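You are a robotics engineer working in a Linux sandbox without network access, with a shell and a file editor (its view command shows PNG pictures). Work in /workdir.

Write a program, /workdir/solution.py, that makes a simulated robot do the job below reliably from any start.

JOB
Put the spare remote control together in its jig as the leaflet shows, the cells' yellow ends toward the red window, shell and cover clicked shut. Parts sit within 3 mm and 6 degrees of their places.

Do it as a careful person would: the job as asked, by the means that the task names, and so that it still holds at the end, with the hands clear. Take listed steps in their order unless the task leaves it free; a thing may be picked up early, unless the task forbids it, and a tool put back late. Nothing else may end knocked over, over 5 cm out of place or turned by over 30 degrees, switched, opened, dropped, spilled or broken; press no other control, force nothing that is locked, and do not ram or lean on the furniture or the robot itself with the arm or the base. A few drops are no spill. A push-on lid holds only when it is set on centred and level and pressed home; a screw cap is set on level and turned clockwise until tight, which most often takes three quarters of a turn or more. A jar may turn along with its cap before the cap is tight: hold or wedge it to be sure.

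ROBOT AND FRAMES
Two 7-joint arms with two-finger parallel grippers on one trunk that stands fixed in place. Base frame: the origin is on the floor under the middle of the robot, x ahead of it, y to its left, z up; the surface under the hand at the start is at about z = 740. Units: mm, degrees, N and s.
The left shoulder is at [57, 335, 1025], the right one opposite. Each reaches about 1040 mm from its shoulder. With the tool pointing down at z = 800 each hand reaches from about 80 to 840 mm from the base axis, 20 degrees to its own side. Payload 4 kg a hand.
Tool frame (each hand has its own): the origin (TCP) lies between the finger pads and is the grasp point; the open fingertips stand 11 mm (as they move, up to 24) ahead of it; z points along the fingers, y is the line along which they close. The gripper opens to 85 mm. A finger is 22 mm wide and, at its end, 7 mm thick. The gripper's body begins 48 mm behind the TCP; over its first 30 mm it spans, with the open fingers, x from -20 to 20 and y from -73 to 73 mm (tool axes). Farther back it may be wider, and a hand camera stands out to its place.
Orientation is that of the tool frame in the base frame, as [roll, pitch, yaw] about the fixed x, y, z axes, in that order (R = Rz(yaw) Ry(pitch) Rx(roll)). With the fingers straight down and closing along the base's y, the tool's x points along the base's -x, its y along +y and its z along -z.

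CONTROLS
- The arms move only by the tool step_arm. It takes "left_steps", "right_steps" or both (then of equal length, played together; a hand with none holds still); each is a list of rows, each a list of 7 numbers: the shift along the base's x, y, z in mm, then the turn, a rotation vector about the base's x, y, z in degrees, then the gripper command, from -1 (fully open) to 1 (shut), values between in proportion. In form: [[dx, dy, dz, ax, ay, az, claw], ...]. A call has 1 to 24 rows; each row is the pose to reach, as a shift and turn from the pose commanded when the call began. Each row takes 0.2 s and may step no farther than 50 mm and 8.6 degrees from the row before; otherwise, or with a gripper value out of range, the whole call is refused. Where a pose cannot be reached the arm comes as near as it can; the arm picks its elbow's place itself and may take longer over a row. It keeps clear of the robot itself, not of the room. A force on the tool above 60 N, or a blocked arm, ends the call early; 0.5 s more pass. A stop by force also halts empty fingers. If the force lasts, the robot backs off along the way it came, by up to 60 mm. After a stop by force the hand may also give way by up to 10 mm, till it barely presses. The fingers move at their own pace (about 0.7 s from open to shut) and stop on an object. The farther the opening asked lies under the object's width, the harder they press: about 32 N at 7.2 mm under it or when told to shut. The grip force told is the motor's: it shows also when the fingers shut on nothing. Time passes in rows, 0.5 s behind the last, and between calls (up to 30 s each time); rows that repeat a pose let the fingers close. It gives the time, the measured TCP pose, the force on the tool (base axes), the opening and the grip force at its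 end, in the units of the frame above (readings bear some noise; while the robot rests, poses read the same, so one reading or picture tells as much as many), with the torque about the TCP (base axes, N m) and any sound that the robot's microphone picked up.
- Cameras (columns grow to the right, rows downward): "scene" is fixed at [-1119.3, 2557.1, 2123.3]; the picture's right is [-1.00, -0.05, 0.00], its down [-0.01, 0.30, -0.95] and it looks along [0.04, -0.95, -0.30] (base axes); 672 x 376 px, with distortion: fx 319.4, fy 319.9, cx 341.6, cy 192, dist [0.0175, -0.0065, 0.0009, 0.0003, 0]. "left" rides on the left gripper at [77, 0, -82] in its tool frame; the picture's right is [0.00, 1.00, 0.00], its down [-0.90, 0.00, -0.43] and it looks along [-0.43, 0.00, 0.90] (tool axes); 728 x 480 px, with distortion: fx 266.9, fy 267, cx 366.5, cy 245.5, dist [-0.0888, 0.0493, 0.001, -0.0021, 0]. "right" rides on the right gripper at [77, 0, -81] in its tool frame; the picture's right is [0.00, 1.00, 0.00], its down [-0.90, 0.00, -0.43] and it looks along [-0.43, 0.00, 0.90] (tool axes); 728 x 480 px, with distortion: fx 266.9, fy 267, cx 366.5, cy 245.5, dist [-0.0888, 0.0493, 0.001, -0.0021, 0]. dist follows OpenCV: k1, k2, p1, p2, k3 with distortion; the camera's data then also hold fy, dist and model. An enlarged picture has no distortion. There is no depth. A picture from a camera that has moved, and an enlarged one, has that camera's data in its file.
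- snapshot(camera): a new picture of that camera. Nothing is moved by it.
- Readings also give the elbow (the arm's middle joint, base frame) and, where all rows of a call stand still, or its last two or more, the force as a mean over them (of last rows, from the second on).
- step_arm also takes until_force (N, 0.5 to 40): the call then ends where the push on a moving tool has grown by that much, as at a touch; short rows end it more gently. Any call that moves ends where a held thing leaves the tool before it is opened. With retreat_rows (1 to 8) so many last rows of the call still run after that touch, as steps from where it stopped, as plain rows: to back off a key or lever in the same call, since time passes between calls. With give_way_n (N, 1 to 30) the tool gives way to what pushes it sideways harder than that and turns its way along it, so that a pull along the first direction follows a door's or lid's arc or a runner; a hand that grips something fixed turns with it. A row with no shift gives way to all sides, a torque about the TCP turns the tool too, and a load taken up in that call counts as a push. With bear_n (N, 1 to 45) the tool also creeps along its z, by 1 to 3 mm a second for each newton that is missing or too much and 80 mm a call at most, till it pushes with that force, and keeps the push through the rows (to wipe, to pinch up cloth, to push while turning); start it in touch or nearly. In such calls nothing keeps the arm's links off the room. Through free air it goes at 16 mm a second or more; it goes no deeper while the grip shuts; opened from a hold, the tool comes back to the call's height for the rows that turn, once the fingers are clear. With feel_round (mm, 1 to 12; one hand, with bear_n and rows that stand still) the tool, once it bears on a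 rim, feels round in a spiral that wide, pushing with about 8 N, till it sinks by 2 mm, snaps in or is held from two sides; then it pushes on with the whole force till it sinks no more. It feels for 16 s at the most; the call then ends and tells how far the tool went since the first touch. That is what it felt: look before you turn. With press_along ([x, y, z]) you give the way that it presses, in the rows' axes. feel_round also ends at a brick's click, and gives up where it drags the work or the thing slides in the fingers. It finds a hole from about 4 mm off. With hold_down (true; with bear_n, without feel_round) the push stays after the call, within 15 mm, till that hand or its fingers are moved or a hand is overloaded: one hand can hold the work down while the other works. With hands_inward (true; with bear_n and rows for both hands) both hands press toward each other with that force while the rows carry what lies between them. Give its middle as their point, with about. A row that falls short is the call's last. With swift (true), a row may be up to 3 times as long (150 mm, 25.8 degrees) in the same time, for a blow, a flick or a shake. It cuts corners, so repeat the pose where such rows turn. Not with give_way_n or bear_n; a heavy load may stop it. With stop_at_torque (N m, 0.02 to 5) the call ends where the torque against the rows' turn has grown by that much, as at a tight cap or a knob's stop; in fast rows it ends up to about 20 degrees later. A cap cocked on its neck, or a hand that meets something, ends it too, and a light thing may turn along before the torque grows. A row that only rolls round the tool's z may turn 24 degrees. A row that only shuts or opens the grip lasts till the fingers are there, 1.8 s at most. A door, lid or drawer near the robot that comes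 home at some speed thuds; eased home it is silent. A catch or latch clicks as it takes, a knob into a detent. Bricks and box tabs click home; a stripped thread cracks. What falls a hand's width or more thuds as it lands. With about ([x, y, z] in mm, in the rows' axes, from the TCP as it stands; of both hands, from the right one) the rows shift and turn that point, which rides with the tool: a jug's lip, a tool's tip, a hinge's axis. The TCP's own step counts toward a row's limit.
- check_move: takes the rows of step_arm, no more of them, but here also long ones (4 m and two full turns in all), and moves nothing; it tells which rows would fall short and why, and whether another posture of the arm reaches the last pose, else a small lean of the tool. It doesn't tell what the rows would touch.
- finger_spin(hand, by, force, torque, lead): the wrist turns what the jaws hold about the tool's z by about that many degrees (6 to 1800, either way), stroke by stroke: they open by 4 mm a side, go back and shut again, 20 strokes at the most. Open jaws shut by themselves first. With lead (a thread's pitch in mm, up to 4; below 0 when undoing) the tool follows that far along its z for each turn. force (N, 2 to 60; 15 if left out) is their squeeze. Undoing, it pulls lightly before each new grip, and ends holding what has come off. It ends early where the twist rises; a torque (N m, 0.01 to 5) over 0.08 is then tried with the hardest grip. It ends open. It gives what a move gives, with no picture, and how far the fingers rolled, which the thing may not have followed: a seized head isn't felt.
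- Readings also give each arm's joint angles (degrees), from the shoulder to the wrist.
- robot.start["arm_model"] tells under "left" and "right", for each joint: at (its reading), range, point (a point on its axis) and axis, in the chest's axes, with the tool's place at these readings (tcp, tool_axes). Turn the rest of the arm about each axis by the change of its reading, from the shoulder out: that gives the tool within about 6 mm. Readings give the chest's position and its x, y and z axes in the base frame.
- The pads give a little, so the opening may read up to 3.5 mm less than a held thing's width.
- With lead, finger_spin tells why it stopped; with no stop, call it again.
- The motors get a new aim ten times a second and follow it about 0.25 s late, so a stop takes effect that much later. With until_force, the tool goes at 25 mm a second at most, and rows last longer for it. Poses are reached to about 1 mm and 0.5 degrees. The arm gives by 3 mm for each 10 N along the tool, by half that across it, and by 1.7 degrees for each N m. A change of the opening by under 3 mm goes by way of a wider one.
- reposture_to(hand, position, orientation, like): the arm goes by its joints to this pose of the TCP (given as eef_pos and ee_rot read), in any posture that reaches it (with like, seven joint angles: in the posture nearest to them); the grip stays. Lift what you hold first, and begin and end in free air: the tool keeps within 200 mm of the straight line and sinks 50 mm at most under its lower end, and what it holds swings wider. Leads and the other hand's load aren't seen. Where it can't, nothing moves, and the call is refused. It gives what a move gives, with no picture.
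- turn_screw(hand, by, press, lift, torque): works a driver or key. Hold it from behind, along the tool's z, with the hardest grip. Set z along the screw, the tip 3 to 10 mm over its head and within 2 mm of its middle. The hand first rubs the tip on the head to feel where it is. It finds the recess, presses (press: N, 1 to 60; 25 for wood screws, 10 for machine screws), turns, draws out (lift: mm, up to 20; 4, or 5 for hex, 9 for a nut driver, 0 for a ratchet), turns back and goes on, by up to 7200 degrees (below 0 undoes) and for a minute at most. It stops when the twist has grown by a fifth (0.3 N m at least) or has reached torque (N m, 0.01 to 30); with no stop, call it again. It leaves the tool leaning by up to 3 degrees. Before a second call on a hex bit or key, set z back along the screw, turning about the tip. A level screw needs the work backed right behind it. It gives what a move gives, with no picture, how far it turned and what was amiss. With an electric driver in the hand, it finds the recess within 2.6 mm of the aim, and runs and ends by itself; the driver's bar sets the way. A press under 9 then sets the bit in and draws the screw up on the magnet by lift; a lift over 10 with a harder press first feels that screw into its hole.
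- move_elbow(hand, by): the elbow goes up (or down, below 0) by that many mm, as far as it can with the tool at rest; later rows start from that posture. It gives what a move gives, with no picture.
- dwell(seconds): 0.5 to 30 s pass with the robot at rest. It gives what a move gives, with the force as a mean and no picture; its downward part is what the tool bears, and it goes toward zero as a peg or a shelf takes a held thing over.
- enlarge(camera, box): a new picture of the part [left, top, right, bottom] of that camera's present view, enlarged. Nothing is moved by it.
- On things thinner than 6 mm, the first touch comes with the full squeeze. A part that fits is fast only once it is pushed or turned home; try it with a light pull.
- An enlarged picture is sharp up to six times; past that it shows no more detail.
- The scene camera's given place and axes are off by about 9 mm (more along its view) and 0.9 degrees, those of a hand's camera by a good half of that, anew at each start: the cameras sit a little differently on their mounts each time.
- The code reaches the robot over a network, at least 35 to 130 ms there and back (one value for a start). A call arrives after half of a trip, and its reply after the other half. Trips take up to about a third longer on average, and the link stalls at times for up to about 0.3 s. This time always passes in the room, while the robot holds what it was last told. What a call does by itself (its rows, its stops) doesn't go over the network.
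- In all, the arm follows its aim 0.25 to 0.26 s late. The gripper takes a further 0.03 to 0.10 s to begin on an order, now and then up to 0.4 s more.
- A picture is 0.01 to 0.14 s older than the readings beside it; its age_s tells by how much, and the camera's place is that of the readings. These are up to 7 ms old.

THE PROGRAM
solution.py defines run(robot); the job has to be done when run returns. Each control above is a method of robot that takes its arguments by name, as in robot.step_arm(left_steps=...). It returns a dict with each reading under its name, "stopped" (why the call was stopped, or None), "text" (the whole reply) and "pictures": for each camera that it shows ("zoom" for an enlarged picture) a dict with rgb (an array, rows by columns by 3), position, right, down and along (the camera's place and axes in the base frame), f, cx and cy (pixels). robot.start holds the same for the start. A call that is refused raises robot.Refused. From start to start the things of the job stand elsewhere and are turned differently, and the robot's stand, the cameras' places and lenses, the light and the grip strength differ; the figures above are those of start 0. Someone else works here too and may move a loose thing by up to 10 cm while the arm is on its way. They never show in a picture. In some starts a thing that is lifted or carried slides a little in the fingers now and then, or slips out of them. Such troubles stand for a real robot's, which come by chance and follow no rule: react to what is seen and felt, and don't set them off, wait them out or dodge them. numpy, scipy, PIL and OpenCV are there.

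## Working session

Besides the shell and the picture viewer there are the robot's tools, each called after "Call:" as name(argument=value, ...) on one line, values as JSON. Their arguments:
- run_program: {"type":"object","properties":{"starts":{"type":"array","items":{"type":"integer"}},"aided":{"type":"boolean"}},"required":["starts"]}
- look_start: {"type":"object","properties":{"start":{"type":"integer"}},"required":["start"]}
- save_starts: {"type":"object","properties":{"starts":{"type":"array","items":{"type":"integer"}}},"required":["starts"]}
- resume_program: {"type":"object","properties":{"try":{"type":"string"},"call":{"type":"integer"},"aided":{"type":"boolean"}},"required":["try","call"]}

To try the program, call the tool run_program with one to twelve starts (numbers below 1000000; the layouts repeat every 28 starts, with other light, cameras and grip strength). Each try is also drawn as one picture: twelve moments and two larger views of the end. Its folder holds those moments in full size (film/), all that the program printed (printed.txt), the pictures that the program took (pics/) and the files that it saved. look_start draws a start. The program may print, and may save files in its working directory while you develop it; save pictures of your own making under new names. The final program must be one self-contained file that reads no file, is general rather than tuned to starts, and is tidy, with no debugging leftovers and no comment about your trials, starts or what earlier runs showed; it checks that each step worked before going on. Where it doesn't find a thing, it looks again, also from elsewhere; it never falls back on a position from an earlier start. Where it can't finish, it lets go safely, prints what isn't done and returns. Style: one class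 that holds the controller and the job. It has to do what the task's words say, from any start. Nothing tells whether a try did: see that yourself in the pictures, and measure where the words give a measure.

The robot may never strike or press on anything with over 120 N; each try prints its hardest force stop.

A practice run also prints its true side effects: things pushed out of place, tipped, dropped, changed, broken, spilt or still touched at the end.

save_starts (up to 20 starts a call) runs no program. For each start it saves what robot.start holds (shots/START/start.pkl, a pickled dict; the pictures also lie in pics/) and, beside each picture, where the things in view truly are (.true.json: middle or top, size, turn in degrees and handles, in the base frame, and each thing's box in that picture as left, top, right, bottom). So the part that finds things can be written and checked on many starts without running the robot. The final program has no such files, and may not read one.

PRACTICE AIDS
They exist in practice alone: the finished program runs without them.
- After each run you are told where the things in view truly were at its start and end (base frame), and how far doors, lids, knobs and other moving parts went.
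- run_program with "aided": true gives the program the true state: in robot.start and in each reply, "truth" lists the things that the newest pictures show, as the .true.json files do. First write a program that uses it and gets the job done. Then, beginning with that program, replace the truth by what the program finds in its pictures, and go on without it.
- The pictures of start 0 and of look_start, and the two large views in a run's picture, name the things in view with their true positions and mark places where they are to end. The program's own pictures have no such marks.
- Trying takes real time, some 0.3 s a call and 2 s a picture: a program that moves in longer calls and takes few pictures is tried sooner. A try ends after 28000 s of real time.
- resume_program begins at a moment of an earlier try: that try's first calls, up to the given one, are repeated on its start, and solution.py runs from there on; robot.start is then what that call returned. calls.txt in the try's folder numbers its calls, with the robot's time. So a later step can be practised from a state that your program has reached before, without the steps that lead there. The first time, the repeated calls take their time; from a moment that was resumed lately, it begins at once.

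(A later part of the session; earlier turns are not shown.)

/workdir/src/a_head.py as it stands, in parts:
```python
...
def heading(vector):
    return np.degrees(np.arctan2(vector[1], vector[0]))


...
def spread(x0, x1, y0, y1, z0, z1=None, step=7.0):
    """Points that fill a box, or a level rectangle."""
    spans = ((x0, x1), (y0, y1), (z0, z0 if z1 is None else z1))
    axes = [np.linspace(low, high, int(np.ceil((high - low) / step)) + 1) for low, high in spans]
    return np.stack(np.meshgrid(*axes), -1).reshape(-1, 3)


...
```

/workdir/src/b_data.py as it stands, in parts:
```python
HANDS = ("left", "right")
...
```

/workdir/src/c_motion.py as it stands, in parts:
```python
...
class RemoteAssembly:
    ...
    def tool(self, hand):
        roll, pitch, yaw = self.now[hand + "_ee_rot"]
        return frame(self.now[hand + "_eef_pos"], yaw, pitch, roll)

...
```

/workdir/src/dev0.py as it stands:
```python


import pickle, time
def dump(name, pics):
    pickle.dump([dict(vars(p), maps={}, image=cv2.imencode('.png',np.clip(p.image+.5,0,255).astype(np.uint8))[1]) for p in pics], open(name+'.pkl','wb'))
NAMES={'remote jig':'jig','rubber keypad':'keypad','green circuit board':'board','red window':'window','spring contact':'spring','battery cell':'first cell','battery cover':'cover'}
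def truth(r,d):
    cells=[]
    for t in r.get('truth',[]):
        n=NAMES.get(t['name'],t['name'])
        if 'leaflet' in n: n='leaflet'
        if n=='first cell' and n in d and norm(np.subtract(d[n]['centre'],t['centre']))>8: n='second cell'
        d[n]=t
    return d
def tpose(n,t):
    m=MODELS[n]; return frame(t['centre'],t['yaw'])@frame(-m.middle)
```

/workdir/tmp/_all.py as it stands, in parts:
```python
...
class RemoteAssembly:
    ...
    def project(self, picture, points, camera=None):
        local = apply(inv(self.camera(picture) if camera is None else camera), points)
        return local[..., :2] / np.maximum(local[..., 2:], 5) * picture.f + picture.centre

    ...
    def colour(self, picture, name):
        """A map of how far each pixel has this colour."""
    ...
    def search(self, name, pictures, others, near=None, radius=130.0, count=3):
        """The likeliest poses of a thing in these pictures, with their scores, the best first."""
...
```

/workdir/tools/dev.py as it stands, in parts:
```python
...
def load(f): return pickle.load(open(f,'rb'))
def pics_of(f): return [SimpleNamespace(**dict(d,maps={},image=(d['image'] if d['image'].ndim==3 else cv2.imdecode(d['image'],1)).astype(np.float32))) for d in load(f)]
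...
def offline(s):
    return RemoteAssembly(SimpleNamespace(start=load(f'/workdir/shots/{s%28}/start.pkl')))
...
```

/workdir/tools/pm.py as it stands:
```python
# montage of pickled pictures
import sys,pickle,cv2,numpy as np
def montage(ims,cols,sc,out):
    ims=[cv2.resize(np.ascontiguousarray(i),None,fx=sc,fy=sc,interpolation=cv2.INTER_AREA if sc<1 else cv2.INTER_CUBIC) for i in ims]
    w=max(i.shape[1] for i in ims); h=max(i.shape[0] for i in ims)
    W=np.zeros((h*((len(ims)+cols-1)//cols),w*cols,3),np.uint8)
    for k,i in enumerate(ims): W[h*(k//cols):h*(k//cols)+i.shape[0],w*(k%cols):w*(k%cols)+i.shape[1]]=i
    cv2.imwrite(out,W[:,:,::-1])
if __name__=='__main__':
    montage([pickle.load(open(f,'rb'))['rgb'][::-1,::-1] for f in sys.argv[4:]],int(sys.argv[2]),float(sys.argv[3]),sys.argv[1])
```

Call:
run_program(starts=[0,3,4,5,9,12,16,20,21,22,26,27], aided=true)

```text
start 0: the program ran to its end; ended at 173 s after 99 calls; force stops 0; side effects: none; picture: runs/011_start0/film.png
truly, at the start (base frame, mm): front shell middle [626.0, 368.0, 757.0], turned -93.0 degrees; rubber keypad middle [705.0, 348.0, 757.0], turned -93.0 degrees; green circuit board middle [866.0, 402.0, 750.0], turned -49.0 degrees; red window middle [656.0, -210.0, 755.0], turned -89.0 degrees; spring contact middle [680.0, -146.0, 752.0], turned -37.0 degrees; back shell middle [689.0, -333.0, 750.0], turned 5.0 degrees; battery cell middle [522.0, -73.0, 747.0], turned -42.0 degrees; battery cell middle [579.0, 73.0, 747.0], turned -27.0 degrees; battery cover middle [613.0, -146.0, 749.0], turned 120.0 degrees; keypad mat middle [706.0, 364.0, 746.0], turned -93.0 degrees; battery mat middle [730.0, -173.0, 753.0], turned -89.0 degrees; remote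 jig middle [680.0, 100.0, 755.0], turned -90.0 degrees
truly, at the end (base frame, mm): front shell middle [626.0, 368.0, 757.0], turned -93.0 degrees; rubber keypad middle [705.0, 348.0, 757.0], turned -93.0 degrees; green circuit board middle [866.0, 402.0, 750.0], turned -49.0 degrees; red window middle [656.0, -210.0, 755.0], turned -89.0 degrees; spring contact middle [680.0, -146.0, 752.0], turned -37.0 degrees; back shell middle [689.0, -333.0, 750.0], turned 5.0 degrees; battery cell middle [522.0, -73.0, 747.0], turned -42.0 degrees; battery cell middle [579.0, 73.0, 747.0], turned -27.0 degrees; battery cover middle [613.0, -146.0, 749.0], turned 120.0 degrees; remote jig middle [680.0, 100.0, 755.0], turned -90.0 degrees; battery mat middle [730.0, -173.0, 753.0], turned -89.0 degrees; keypad mat middle [706.0, 364.0, 746.0], turned -93.0 degrees; tube mat middle [655.0, 100.0, 434.0], turned -90.0 degrees; remote leaflet middle [975.0, 100.0, 873.0], turned -90.0 degrees; red scrap tray middle [630.0, -160.0, 446.0], turned -90.0 degrees
-531.5 -539.6 [680.0, 100.0, 755.0] []
172.8 204.26861715316772

start 3: the program ran to its end; ended at 177 s after 99 calls; force stops 0; side effects: none; picture: runs/011_start3/film.png
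truly, at the start (base frame, mm): front shell middle [614.0, 312.0, 757.0], turned -71.0 degrees; rubber keypad middle [695.0, 323.0, 757.0], turned -71.0 degrees; green circuit board middle [777.0, 457.0, 756.0], turned 57.0 degrees; red window middle [652.0, -267.0, 755.0], turned -90.0 degrees; spring contact middle [539.0, -183.0, 747.0], turned -21.0 degrees; back shell middle [821.0, -302.0, 759.0], turned 140.0 degrees; battery cell middle [573.0, 37.0, 747.0], turned 111.0 degrees; battery cell middle [519.0, 65.0, 747.0], turned 55.0 degrees; battery cover middle [651.0, -339.0, 746.0], turned 13.0 degrees; keypad mat middle [690.0, 337.0, 746.0], turned -71.0 degrees; battery mat middle [727.0, -232.0, 753.0], turned -90.0 degrees; remote jig middle [680.0, 50.0, 755.0], turned -90.0 degrees
truly, at the end (base frame, mm): front shell middle [614.0, 312.0, 757.0], turned -71.0 degrees; rubber keypad middle [695.0, 323.0, 757.0], turned -71.0 degrees; green circuit board middle [777.0, 457.0, 756.0], turned 57.0 degrees; red window middle [652.0, -267.0, 755.0], turned -90.0 degrees; spring contact middle [539.0, -183.0, 747.0], turned -21.0 degrees; back shell middle [821.0, -302.0, 759.0], turned 140.0 degrees; battery cell middle [584.0, 103.0, 747.0], turned -149.0 degrees; battery cell middle [519.0, 65.0, 747.0], turned 55.0 degrees; battery cover middle [651.0, -339.0, 746.0], turned 13.0 degrees; remote jig middle [680.0, 50.0, 755.0], turned -90.0 degrees; keypad mat middle [690.0, 337.0, 746.0], turned -71.0 degrees; battery mat middle [727.0, -232.0, 753.0], turned -90.0 degrees; remote leaflet middle [971.0, 14.0, 873.0], turned -88.0 degrees
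-565.6 -581.0 [680.0, 50.0, 755.0] []
176.9 216.2002317905426

start 4: the program ran to its end; ended at 117 s after 71 calls; force stops 0; side effects: none; picture: runs/011_start4/film.png
truly, at the start (base frame, mm): front shell middle [671.0, 421.0, 757.0], turned -89.0 degrees; rubber keypad middle [751.0, 406.0, 757.0], turned -89.0 degrees; green circuit board middle [857.0, 473.0, 757.0], turned 99.0 degrees; red window middle [704.0, -154.0, 755.0], turned -86.0 degrees; spring contact middle [566.0, 31.0, 747.0], turned -157.0 degrees; back shell middle [856.0, -108.0, 759.0], turned -86.0 degrees; battery cell middle [654.0, -62.0, 752.0], turned -22.0 degrees; battery cell middle [576.0, -103.0, 747.0], turned 5.0 degrees; battery cover middle [598.0, -278.0, 744.0], turned 77.0 degrees; keypad mat middle [751.0, 422.0, 746.0], turned -89.0 degrees
truly, at the end (base frame, mm): front shell middle [671.0, 421.0, 757.0], turned -89.0 degrees; rubber keypad middle [751.0, 406.0, 757.0], turned -89.0 degrees; green circuit board middle [857.0, 473.0, 757.0], turned 99.0 degrees; red window middle [704.0, -154.0, 755.0], turned -86.0 degrees; spring contact middle [566.0, 31.0, 747.0], turned -157.0 degrees; back shell middle [856.0, -108.0, 759.0], turned -86.0 degrees; battery cell middle [654.0, -62.0, 752.0], turned -22.0 degrees; battery cell middle [582.0, -181.0, 747.0], turned 9.0 degrees; battery cover middle [598.0, -278.0, 744.0], turned 77.0 degrees; remote jig middle [730.0, 150.0, 755.0], turned -90.0 degrees; battery mat middle [776.0, -114.0, 753.0], turned -86.0 degrees; keypad mat middle [751.0, 422.0, 746.0], turned -89.0 degrees
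-492.79999999999995 -492.79999999999995 [730.0, 150.0, 755.0] []
  return _methods._mean(a, axis=axis, dtype=dtype,
  ret = ret.dtype.type(ret / rcount)
116.8 156.08632016181946

start 5: the program ran to its end; ended at 172 s after 97 calls; force stops 0; side effects: none; picture: runs/011_start5/film.png
truly, at the start (base frame, mm): front shell middle [609.0, 298.0, 757.0], turned -101.0 degrees; rubber keypad middle [685.0, 267.0, 757.0], turned -101.0 degrees; green circuit board middle [758.0, 248.0, 760.0], turned 70.0 degrees; red window middle [645.0, -315.0, 755.0], turned -90.0 degrees; spring contact middle [546.0, -121.0, 747.0], turned -27.0 degrees; back shell middle [891.0, -286.0, 753.0], turned -7.0 degrees; battery cell middle [817.0, 20.0, 747.0], turned 60.0 degrees; battery cell middle [593.0, -226.0, 752.0], turned 4.0 degrees; battery cover middle [499.0, -369.0, 744.0], turned -128.0 degrees; battery mat middle [720.0, -280.0, 753.0], turned -90.0 degrees; remote jig middle [680.0, 0.0, 755.0], turned -90.0 degrees; keypad mat middle [688.0, 282.0, 746.0], turned -101.0 degrees
truly, at the end (base frame, mm): front shell middle [609.0, 298.0, 757.0], turned -101.0 degrees; rubber keypad middle [685.0, 267.0, 757.0], turned -101.0 degrees; green circuit board middle [758.0, 248.0, 760.0], turned 70.0 degrees; red window middle [645.0, -315.0, 755.0], turned -90.0 degrees; spring contact middle [546.0, -121.0, 747.0], turned -27.0 degrees; back shell middle [891.0, -286.0, 753.0], turned -7.0 degrees; battery cell middle [817.0, 20.0, 747.0], turned 60.0 degrees; battery cell middle [593.0, -226.0, 752.0], turned 4.0 degrees; battery cover middle [499.0, -369.0, 744.0], turned -128.0 degrees; remote jig middle [680.0, 0.0, 755.0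], turned -90.0 degrees; remote leaflet middle [967.0, 40.0, 873.0], turned -91.0 degrees; keypad mat middle [688.0, 282.0, 746.0], turned -101.0 degrees; battery mat middle [720.0, -280.0, 753.0], turned -90.0 degrees
-626.5 -629.4 [680.0, 0.0, 755.0] []
171.8 215.46491026878357

start 9: the program ran to its end; ended at 201 s after 117 calls; force stops 0; side effects: none; picture: runs/011_start9/film.png
truly, at the start (base frame, mm): front shell middle [528.0, 259.0, 757.0], turned -89.0 degrees; rubber keypad middle [609.0, 245.0, 757.0], turned -89.0 degrees; green circuit board middle [688.0, 262.0, 760.0], turned -89.0 degrees; red window middle [557.0, -329.0, 755.0], turned -87.0 degrees; spring contact middle [702.0, -82.0, 747.0], turned 8.0 degrees; back shell middle [783.0, -297.0, 754.0], turned 180.0 degrees; battery cell middle [645.0, -251.0, 752.0], turned 178.0 degrees; battery cell middle [680.0, 22.0, 747.0], turned -172.0 degrees; battery cover middle [634.0, -400.0, 750.0], turned -92.0 degrees; battery mat middle [630.0, -289.0, 753.0], turned -87.0 degrees; keypad mat middle [608.0, 261.0, 746.0], turned -89.0 degrees; remote jig middle [580.0, 0.0, 755.0], turned -90.0 degrees
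truly, at the end (base frame, mm): front shell middle [528.0, 259.0, 757.0], turned -89.0 degrees; rubber keypad middle [609.0, 245.0, 757.0], turned -89.0 degrees; green circuit board middle [688.0, 262.0, 760.0], turned -89.0 degrees; red window middle [557.0, -329.0, 755.0], turned -87.0 degrees; spring contact middle [702.0, -82.0, 747.0], turned 8.0 degrees; back shell middle [783.0, -297.0, 754.0], turned 180.0 degrees; battery cell middle [645.0, -251.0, 752.0], turned 178.0 degrees; battery cell middle [680.0, 22.0, 747.0], turned -172.0 degrees; battery cover middle [634.0, -400.0, 750.0], turned -92.0 degrees; keypad mat middle [608.0, 261.0, 746.0], turned -89.0 degrees; remote jig middle [580.0, 0.0, 755.0], turned -90.0 degrees; battery mat middle [630.0, -289.0, 753.0], turned -87.0 degrees; remote leaflet middle [875.0, 0.0, 873.0], turned -90.0 degrees
-637.7 -637.7 [580.0, 0.0, 755.0] []
200.8 233.04423141479492

start 12: the program ran to its end; ended at 108 s after 69 calls; force stops 0; side effects: none; picture: runs/011_start12/film.png
truly, at the start (base frame, mm): front shell middle [640.0, 397.0, 757.0], turned -88.0 degrees; rubber keypad middle [721.0, 384.0, 757.0], turned -88.0 degrees; green circuit board middle [864.0, 448.0, 755.0], turned 19.0 degrees; red window middle [657.0, -207.0, 755.0], turned -92.0 degrees; spring contact middle [636.0, -87.0, 752.0], turned -175.0 degrees; back shell middle [905.0, -218.0, 753.0], turned -64.0 degrees; battery cell middle [535.0, -140.0, 747.0], turned -15.0 degrees; battery cell middle [680.0, -311.0, 750.0], turned 112.0 degrees; battery cover middle [505.0, -270.0, 744.0], turned 41.0 degrees; battery mat middle [734.0, -174.0, 753.0], turned -92.0 degrees; remote jig middle [680.0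, 100.0, 755.0], turned -90.0 degrees
truly, at the end (base frame, mm): front shell middle [640.0, 397.0, 757.0], turned -88.0 degrees; rubber keypad middle [721.0, 384.0, 757.0], turned -88.0 degrees; green circuit board middle [864.0, 448.0, 755.0], turned 19.0 degrees; red window middle [657.0, -207.0, 755.0], turned -92.0 degrees; spring contact middle [636.0, -87.0, 752.0], turned -175.0 degrees; back shell middle [905.0, -218.0, 753.0], turned -64.0 degrees; battery cell middle [535.0, -140.0, 747.0], turned -15.0 degrees; battery cell middle [678.0, -411.0, 747.0], turned 31.0 degrees; battery cover middle [505.0, -270.0, 744.0], turned 41.0 degrees; keypad mat middle [720.0, 399.0, 746.0], turned -88.0 degrees; remote jig middle [680.0, 100.0, 755.0], turned -90.0 degrees
-607.1 -788.9 [680.0, 100.0, 755.0] []
  return _methods._mean(a, axis=axis, dtype=dtype,
  ret = ret.dtype.type(ret / rcount)
108.4 148.41721105575562

start 16: the program ran to its end; ended at 141 s after 76 calls; force stops 0; side effects: none; picture: runs/011_start16/film.png
truly, at the start (base frame, mm): front shell middle [527.0, 437.0, 757.0], turned -99.0 degrees; rubber keypad middle [604.0, 409.0, 757.0], turned -99.0 degrees; green circuit board middle [737.0, 456.0, 752.0], turned 67.0 degrees; red window middle [545.0, -215.0, 755.0], turned -90.0 degrees; spring contact middle [709.0, -20.0, 747.0], turned 153.0 degrees; back shell middle [700.0, -180.0, 759.0], turned -90.0 degrees; battery cell middle [477.0, -337.0, 747.0], turned 84.0 degrees; battery cell middle [569.0, -128.0, 752.0], turned -78.0 degrees; battery cover middle [771.0, -209.0, 746.0], turned 0.0 degrees; battery mat middle [620.0, -180.0, 753.0], turned -90.0 degrees; remote jig middle [580.0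, 100.0, 755.0], turned -90.0 degrees; keypad mat middle [606.0, 425.0, 746.0], turned -99.0 degrees; remote leaflet middle [875.0, 100.0, 873.0], turned -90.0 degrees
truly, at the end (base frame, mm): front shell middle [527.0, 437.0, 757.0], turned -99.0 degrees; rubber keypad middle [604.0, 409.0, 757.0], turned -99.0 degrees; green circuit board middle [737.0, 456.0, 752.0], turned 67.0 degrees; red window middle [545.0, -215.0, 755.0], turned -90.0 degrees; spring contact middle [709.0, -20.0, 747.0], turned 153.0 degrees; back shell middle [700.0, -180.0, 759.0], turned -90.0 degrees; battery cell middle [477.0, -337.0, 747.0], turned 84.0 degrees; battery cell middle [569.0, -128.0, 752.0], turned -78.0 degrees; battery cover middle [771.0, -209.0, 746.0], turned 0.0 degrees; keypad mat middle [606.0, 425.0, 746.0], turned -99.0 degrees; remote jig middle [580.0, 100.0, 755.0], turned -90.0 degrees; battery mat middle [620.0, -180.0, 753.0], turned -90.0 degrees; remote leaflet middle [875.0, 100.0, 873.0], turned -90.0 degrees
-524.1 -534.6 [580.0, 100.0, 755.0] []
  return _methods._mean(a, axis=axis, dtype=dtype,
  ret = ret.dtype.type(ret / rcount)
141.0 170.7969150543213

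start 20: the program ran to its end; ended at 182 s after 102 calls; force stops 0; side effects: none; picture: runs/011_start20/film.png
truly, at the start (base frame, mm): front shell middle [625.0, 218.0, 757.0], turned -86.0 degrees; rubber keypad middle [706.0, 207.0, 757.0], turned -86.0 degrees; green circuit board middle [840.0, 310.0, 751.0], turned 179.0 degrees; red window middle [645.0, -365.0, 755.0], turned -90.0 degrees; spring contact middle [498.0, -289.0, 747.0], turned 37.0 degrees; back shell middle [805.0, -38.0, 750.0], turned -91.0 degrees; battery cell middle [623.0, -430.0, 752.0], turned -31.0 degrees; battery cell middle [632.0, -193.0, 747.0], turned -176.0 degrees; battery cover middle [721.0, -231.0, 751.0], turned 138.0 degrees; keypad mat middle [705.0, 223.0, 746.0], turned -86.0 degrees; remote jig middle [680.0, -50.0, 755.0], turned -90.0 degrees; battery mat middle [720.0, -330.0, 753.0], turned -90.0 degrees
truly, at the end (base frame, mm): front shell middle [625.0, 218.0, 757.0], turned -86.0 degrees; rubber keypad middle [706.0, 207.0, 757.0], turned -86.0 degrees; green circuit board middle [840.0, 310.0, 751.0], turned 179.0 degrees; red window middle [645.0, -365.0, 755.0], turned -90.0 degrees; spring contact middle [498.0, -289.0, 747.0], turned 37.0 degrees; back shell middle [805.0, -38.0, 750.0], turned -91.0 degrees; battery cell middle [623.0, -430.0, 752.0], turned -31.0 degrees; battery cell middle [632.0, -193.0, 747.0], turned -176.0 degrees; battery cover middle [721.0, -231.0, 751.0], turned 138.0 degrees; keypad mat middle [705.0, 223.0, 746.0], turned -86.0 degrees; remote leaflet middle [970.0, -21.0, 873.0], turned -89.0 degrees; remote jig middle [680.0, -50.0, 755.0], turned -90.0 degrees; battery mat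 middle [720.0, -330.0, 753.0], turned -90.0 degrees
-673.6 -675.4 [680.0, -50.0, 755.0] []
182.2 230.25300431251526

start 21: the program ran to its end; ended at 168 s after 99 calls; force stops 0; side effects: none; picture: runs/011_start21/film.png
truly, at the start (base frame, mm): front shell middle [665.0, 347.0, 757.0], turned -94.0 degrees; rubber keypad middle [744.0, 326.0, 757.0], turned -94.0 degrees; green circuit board middle [824.0, 416.0, 757.0], turned -105.0 degrees; red window middle [695.0, -265.0, 755.0], turned -90.0 degrees; spring contact middle [648.0, -304.0, 752.0], turned 37.0 degrees; back shell middle [781.0, -205.0, 757.0], turned 4.0 degrees; battery cell middle [527.0, -214.0, 747.0], turned -35.0 degrees; battery cell middle [787.0, -376.0, 747.0], turned -172.0 degrees; battery cover middle [688.0, -370.0, 747.0], turned 73.0 degrees; keypad mat middle [745.0, 341.0, 746.0], turned -94.0 degrees; remote jig middle [730.0, 50.0, 755.0], turned -90.0 degrees
truly, at the end (base frame, mm): front shell middle [665.0, 347.0, 757.0], turned -94.0 degrees; rubber keypad middle [744.0, 326.0, 757.0], turned -94.0 degrees; green circuit board middle [824.0, 416.0, 757.0], turned -105.0 degrees; red window middle [695.0, -265.0, 755.0], turned -90.0 degrees; spring contact middle [648.0, -304.0, 752.0], turned 37.0 degrees; back shell middle [781.0, -205.0, 757.0], turned 4.0 degrees; battery cell middle [527.0, -214.0, 747.0], turned -35.0 degrees; battery cell middle [787.0, -376.0, 747.0], turned -172.0 degrees; battery cover middle [688.0, -370.0, 747.0], turned 73.0 degrees; keypad mat middle [745.0, 341.0, 746.0], turned -94.0 degrees; remote jig middle [730.0, 50.0, 755.0], turned -90.0 degrees; remote leaflet middle [1025.0,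 50.0, 873.0], turned -90.0 degrees
-586.1 -586.1 [730.0, 50.0, 755.0] []
167.7 199.47183847427368

start 22: the program ran to its end; ended at 224 s after 125 calls; force stops 0; side effects: none; picture: runs/011_start22/film.png
truly, at the start (base frame, mm): front shell middle [586.0, 291.0, 757.0], turned -78.0 degrees; rubber keypad middle [668.0, 292.0, 757.0], turned -78.0 degrees; green circuit board middle [786.0, 401.0, 751.0], turned 115.0 degrees; red window middle [595.0, -315.0, 755.0], turned -90.0 degrees; spring contact middle [435.0, -358.0, 747.0], turned -38.0 degrees; back shell middle [740.0, -227.0, 758.0], turned -85.0 degrees; battery cell middle [677.0, -394.0, 752.0], turned 117.0 degrees; battery cell middle [582.0, -269.0, 752.0], turned 168.0 degrees; battery cover middle [918.0, -392.0, 744.0], turned -64.0 degrees; battery mat middle [670.0, -280.0, 753.0], turned -90.0 degrees; remote jig middle [630.0, 0.0, 755.0], turned -90.0 degrees; keypad mat middle [665.0, 307.0, 746.0], turned -78.0 degrees
truly, at the end (base frame, mm): front shell middle [586.0, 291.0, 757.0], turned -78.0 degrees; rubber keypad middle [668.0, 292.0, 757.0], turned -78.0 degrees; green circuit board middle [786.0, 401.0, 751.0], turned 115.0 degrees; red window middle [595.0, -315.0, 755.0], turned -90.0 degrees; spring contact middle [435.0, -358.0, 747.0], turned -38.0 degrees; back shell middle [740.0, -227.0, 758.0], turned -85.0 degrees; battery cell middle [677.0, -394.0, 752.0], turned 117.0 degrees; battery cell middle [582.0, -269.0, 752.0], turned 168.0 degrees; battery cover middle [918.0, -392.0, 744.0], turned -64.0 degrees; keypad mat middle [665.0, 307.0, 746.0], turned -78.0 degrees; remote jig middle [630.0, 0.0, 755.0], turned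 -90.0 degrees; remote leaflet middle [925.0, 0.0, 873.0], turned -90.0 degrees; battery mat middle [670.0, -280.0, 753.0], turned -90.0 degrees
-624.3 -641.8 [630.0, 0.0, 755.0] []
224.1 268.1173391342163

start 26: the program ran to its end; ended at 196 s after 113 calls; force stops 0; side effects: none; picture: runs/011_start26/film.png
truly, at the start (base frame, mm): front shell middle [590.0, 430.0, 757.0], turned -90.0 degrees; rubber keypad middle [670.0, 414.0, 757.0], turned -90.0 degrees; green circuit board middle [501.0, 460.0, 747.0], turned -92.0 degrees; red window middle [595.0, -165.0, 755.0], turned -90.0 degrees; spring contact middle [512.0, 37.0, 747.0], turned 86.0 degrees; back shell middle [661.0, -273.0, 754.0], turned 128.0 degrees; battery cell middle [809.0, -24.0, 750.0], turned -42.0 degrees; battery cell middle [534.0, 145.0, 747.0], turned 119.0 degrees; battery cover middle [454.0, -237.0, 744.0], turned 6.0 degrees; battery mat middle [670.0, -130.0, 753.0], turned -90.0 degrees; keypad mat middle [670.0, 430.0, 746.0], turned -90.0 degrees; remote jig middle [630.0, 150.0, 755.0], turned -90.0 degrees
truly, at the end (base frame, mm): front shell middle [590.0, 430.0, 757.0], turned -90.0 degrees; rubber keypad middle [670.0, 414.0, 757.0], turned -90.0 degrees; green circuit board middle [501.0, 460.0, 747.0], turned -92.0 degrees; red window middle [595.0, -165.0, 755.0], turned -90.0 degrees; spring contact middle [512.0, 37.0, 747.0], turned 86.0 degrees; back shell middle [661.0, -273.0, 754.0], turned 128.0 degrees; battery cell middle [809.0, -24.0, 750.0], turned -42.0 degrees; battery cell middle [559.0, 200.0, 747.0], turned 121.0 degrees; battery cover middle [454.0, -237.0, 744.0], turned 6.0 degrees; keypad mat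 middle [670.0, 430.0, 746.0], turned -90.0 degrees; remote jig middle [630.0, 150.0, 755.0], turned -90.0 degrees; remote leaflet middle [923.0, 152.0, 873.0], turned -89.0 degrees; battery mat middle [670.0, -130.0, 753.0], turned -90.0 degrees
-467.6 -489.5 [630.0, 150.0, 755.0] []
196.2 235.3022656440735

start 27: the program ran to its end; ended at 202 s after 121 calls; force stops 0; side effects: none; picture: runs/011_start27/film.png
truly, at the start (base frame, mm): front shell middle [540.0, 255.0, 757.0], turned -93.0 degrees; rubber keypad middle [619.0, 236.0, 757.0], turned -93.0 degrees; green circuit board middle [776.0, 276.0, 750.0], turned 61.0 degrees; red window middle [544.0, -375.0, 755.0], turned -88.0 degrees; spring contact middle [895.0, -367.0, 747.0], turned 120.0 degrees; back shell middle [594.0, -513.0, 752.0], turned -149.0 degrees; battery cell middle [423.0, -249.0, 747.0], turned -122.0 degrees; battery cell middle [452.0, -150.0, 747.0], turned 12.0 degrees; battery cover middle [681.0, -273.0, 752.0], turned -16.0 degrees; battery mat middle [618.0, -337.0, 753.0], turned -88.0 degrees; keypad mat middle [620.0, 251.0, 746.0], turned -93.0 degrees; remote jig middle [580.0, -50.0, 755.0], turned -90.0 degrees; remote leaflet middle [866.0, -49.0, 873.0], turned -89.0 degrees
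truly, at the end (base frame, mm): front shell middle [540.0, 255.0, 757.0], turned -93.0 degrees; rubber keypad middle [619.0, 236.0, 757.0], turned -93.0 degrees; green circuit board middle [776.0, 276.0, 750.0], turned 61.0 degrees; red window middle [544.0, -375.0, 755.0], turned -88.0 degrees; spring contact middle [895.0, -367.0, 747.0], turned 120.0 degrees; back shell middle [594.0, -513.0, 752.0], turned -149.0 degrees; battery cell middle [423.0, -249.0, 747.0], turned -122.0 degrees; battery cell middle [452.0, -150.0, 747.0], turned 12.0 degrees; battery cover middle [681.0, -273.0, 752.0], turned -16.0 degrees; keypad mat middle [620.0, 251.0, 746.0], turned -93.0 degrees; remote jig middle [580.0, -50.0, 755.0], turned -90.0 degrees; battery mat middle [618.0, -337.0, 753.0], turned -88.0 degrees; remote leaflet middle [866.0, -49.0, 873.0], turned -89.0 degrees
-680.1 -680.5 [580.0, -50.0, 755.0] []
201.6 247.38966417312622
```

```bash
cd /workdir; cat > tmp/a.py <<'EOF'
exec(open('tools/dev.py').read())
ims=[]
for s in (0,3,4,5,9,12,16,20,21,22,26,27):
    D=f'runs/011_start{s}/'
    c=offline(s); c.mount=load(D+'mount.pkl'); P=pics_of(D+'survey.pkl'); T=load(D+'truth.pkl')
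    r=c.search('leaflet',P,{})
    p=pics_of(D+'first.pkl')[0]
    u=c.colour(p,'wood'); logs=np.log(p.image+2); w=logs[...,0]-logs[...,2]; tool=p.tool[:3,3]; o=[]
    for y in T['jig']['centre'][1]-625+np.array([-120,-60,-20,20,60,150,300]):
        px=c.project(p,spread(tool[0]-100,tool[0]+150,y,y,740)); x,row=np.clip(px,0,[727,479]).astype(int).T
        k=c.colour(p,'open')[row,x]>0
        o.append(np.median(w[row,x][k]) if k.any() else np.nan)
    print(s,[(round(x[0],2),x[1][:2,3].round(),round(heading(x[1][:3,0]))) for x in r[:2]],T['leaflet']['centre'],np.array(o),[os.path.basename(f)[:-4] for f in glob.glob(D+'*.pkl') if os.path.getsize(f)<100])
    if s in (4,12,16): ims+=[p.image.astype(np.uint8)[::-1,::-1],P[3].image.astype(np.uint8)]
montage(ims,2,.7,'tmp/a.png')
EOF
python3 tmp/a.py
```

```text
0 [(np.float64(0.93), array([872.,  98.]), -90), (np.float64(0.93), array([873.,  98.]), -90)] [975.0, 100.0, 873.0] [0.23 0.23 0.22 0.64 0.63 0.57 0.5 ] []
3 [(np.float64(0.92), array([883.,   7.]), -88), (np.float64(0.91), array([883.,   8.]), -88)] [971.0, 14.0, 873.0] [0.22 0.23 0.23 0.59 0.6  0.57 0.46] []
4 [(np.float64(0.66), array([687., 232.]), -92), (np.float64(0.62), array([686., 196.]), -92)] [1025.0, 150.0, 873.0] [0.25 0.25 0.26 0.66 0.62 0.58 0.5 ] ['keypad', 'board']
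5 [(np.float64(0.94), array([864.,  38.]), -92), (np.float64(0.7), array([868.,  84.]), -91)] [967.0, 40.0, 873.0] [0.21 0.22 0.21 0.61 0.61 0.59 0.47] []
9 [(np.float64(0.55), array([531.,  79.]), -93), (np.float64(0.51), array([530.,  61.]), -93)] [875.0, 0.0, 873.0] [ 0.18  0.17  0.16  0.57  0.54  0.53 -0.91] []
12 [(np.float64(0.57), array([628., 193.]), -90), (np.float64(0.57), array([628., 193.]), -90)] [975.0, 100.0, 873.0] [0.32 0.32 0.31 0.73 0.71 0.69 0.59] ['keypad', 'board']
16 [(np.float64(0.58), array([525.,  28.]), -91), (np.float64(0.32), array([602., -59.]), 0)] [875.0, 100.0, 873.0] [ 0.21  0.21  0.2   0.63  0.6   0.57 -0.86] ['second cell', 'cover', 'spring', 'back shell']
20 [(np.float64(0.9), array([873., -23.]), -89), (np.float64(0.9), array([873., -23.]), -89)] [970.0, -21.0, 873.0] [0.23 0.24 0.23 0.61 0.62 0.6  0.48] []
21 [(np.float64(0.9), array([934.,  45.]), -92), (np.float64(0.63), array([683., -34.]), -88)] [1025.0, 50.0, 873.0] [0.23 0.23 0.21 0.64 0.61 0.59 0.49] []
22 [(np.float64(0.96), array([832.,  -6.]), -90), (np.float64(0.96), array([832.,  -6.]), -90)] [925.0, 0.0, 873.0] [ 0.19  0.21  0.2   0.58  0.55  0.57 -0.84] []
26 [(np.float64(0.9), array([830., 143.]), -88), (np.float64(0.88), array([830., 144.]), -88)] [923.0, 152.0, 873.0] [ 0.18  0.19  0.19  0.58  0.55  0.53 -0.83] []
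27 [(np.float64(0.63), array([764., -27.]), -89), (np.float64(0.57), array([ 534., -129.]), -90)] [866.0, -49.0, 873.0] [ 0.23  0.23  0.22  0.64  0.62  0.47 -0.86] []
```

View /workdir/tmp/a.png

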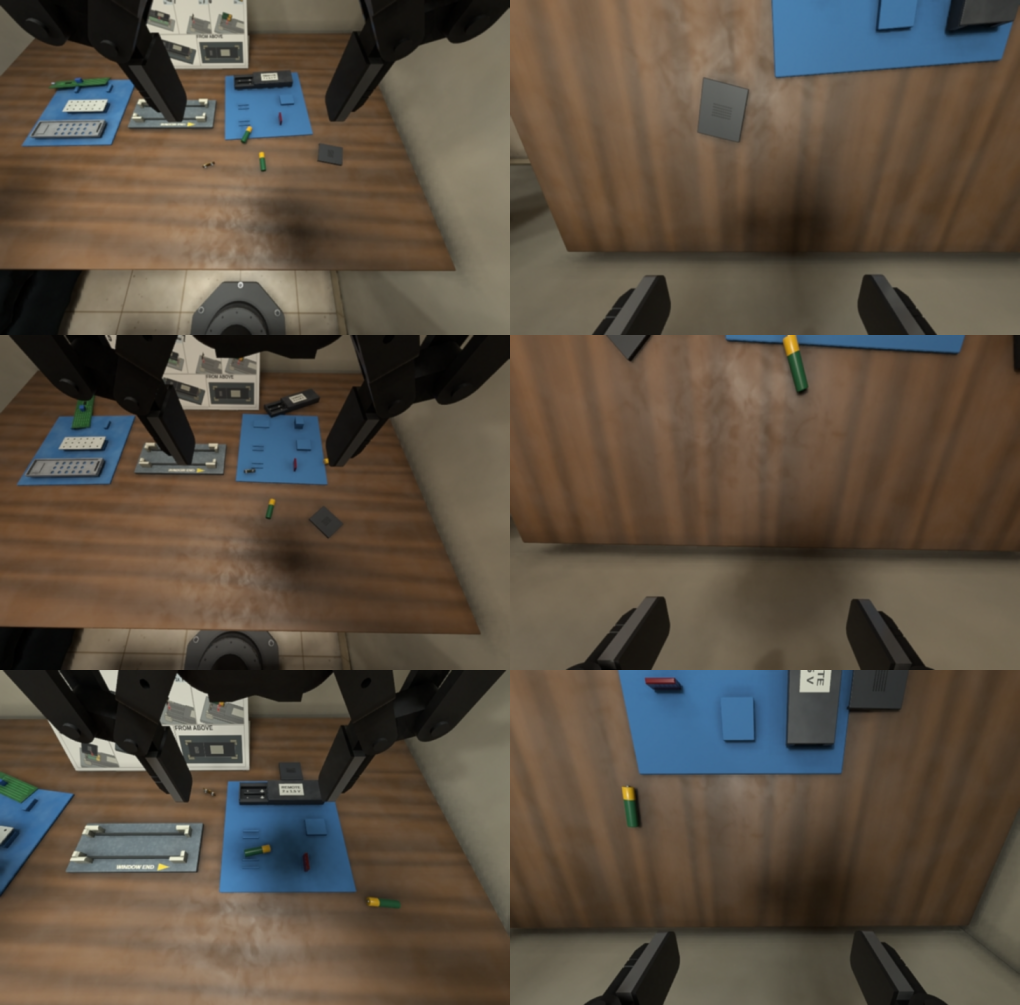

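```bash
cd /workdir; cat > tmp/a.py <<'EOF'
exec(open('tools/dev.py').read())
for s in (0,3,4,12,16):
    D=f'runs/011_start{s}/'
    for h in HANDS:
        o=[]
        for f in ('first','survey','jig_'+h,'window','front shell','board','first cell'):
            for p in pics_of(D+f+'.pkl')[:7]:
                if p.hand!=h: continue
                l=np.log(p.image+2); u=l[...,0]-l[...,1]; v=l[...,2]-l[...,1]; k=(u-v<-.55)&(p.image.max(2)<240)&(p.image.max(2)>60)
                if k.sum()>8000: o.append('%s %.2f,%.2f'%(f[0],np.median(u[k]),np.median(v[k])))
        print(s,h,' '.join(o[:12]))
EOF
python3 tmp/a.py
```

```text
0 left s -0.55,0.35 s -0.55,0.36 s -0.57,0.36 j -0.58,0.36 j -0.57,0.36 j -0.58,0.35 j -0.59,0.36 j -0.58,0.36 j -0.58,0.35 f -0.57,0.37 f -0.53,0.35 f -0.55,0.36
0 right f -0.53,0.33 s -0.53,0.34 s -0.52,0.33 s -0.53,0.33 s -0.54,0.34 j -0.53,0.33 j -0.54,0.33 j -0.50,0.32 j -0.53,0.32 j -0.51,0.32 w -0.55,0.33 w -0.55,0.34
3 left s -0.56,0.36 s -0.55,0.37 s -0.56,0.37 j -0.57,0.37 j -0.59,0.37 j -0.57,0.37 j -0.58,0.36 f -0.55,0.37 f -0.54,0.36 f -0.57,0.37 b -0.54,0.37 b -0.57,0.38
3 right f -0.51,0.34 s -0.50,0.34 s -0.51,0.34 s -0.53,0.35 s -0.52,0.34 j -0.52,0.34 j -0.48,0.33 j -0.52,0.34 j -0.46,0.32 w -0.53,0.34 w -0.53,0.34 w -0.53,0.35
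4 left s -0.48,0.31 s -0.50,0.31 s -0.52,0.31 j -0.50,0.31 j -0.52,0.30 f -0.48,0.30 f -0.50,0.31 f -0.49,0.31
4 right f -0.52,0.30 s -0.53,0.31 s -0.52,0.30 s -0.53,0.31 s -0.53,0.31 j -0.54,0.30 j -0.48,0.28 w -0.54,0.30 w -0.55,0.31 w -0.54,0.31 f -0.54,0.30 f -0.54,0.30
12 left s -0.48,0.30 s -0.49,0.30 s -0.52,0.30 j -0.53,0.30 j -0.52,0.30 f -0.49,0.30 f -0.47,0.30 f -0.48,0.30
12 right f -0.50,0.29 s -0.48,0.29 s -0.50,0.30 s -0.50,0.29 j -0.50,0.29 w -0.51,0.29 w -0.50,0.29 w -0.51,0.29
16 left s -0.54,0.38 s -0.54,0.37 s -0.57,0.38 j -0.59,0.38 j -0.58,0.38 f -0.54,0.37 f -0.55,0.37 f -0.52,0.37 b -0.54,0.38 b -0.55,0.38 b -0.55,0.38
16 right f -0.55,0.33 s -0.54,0.33 s -0.55,0.33 s -0.56,0.34 s -0.56,0.34 w -0.56,0.33 w -0.56,0.33 w -0.56,0.32 f -0.55,0.33 f -0.56,0.33
```

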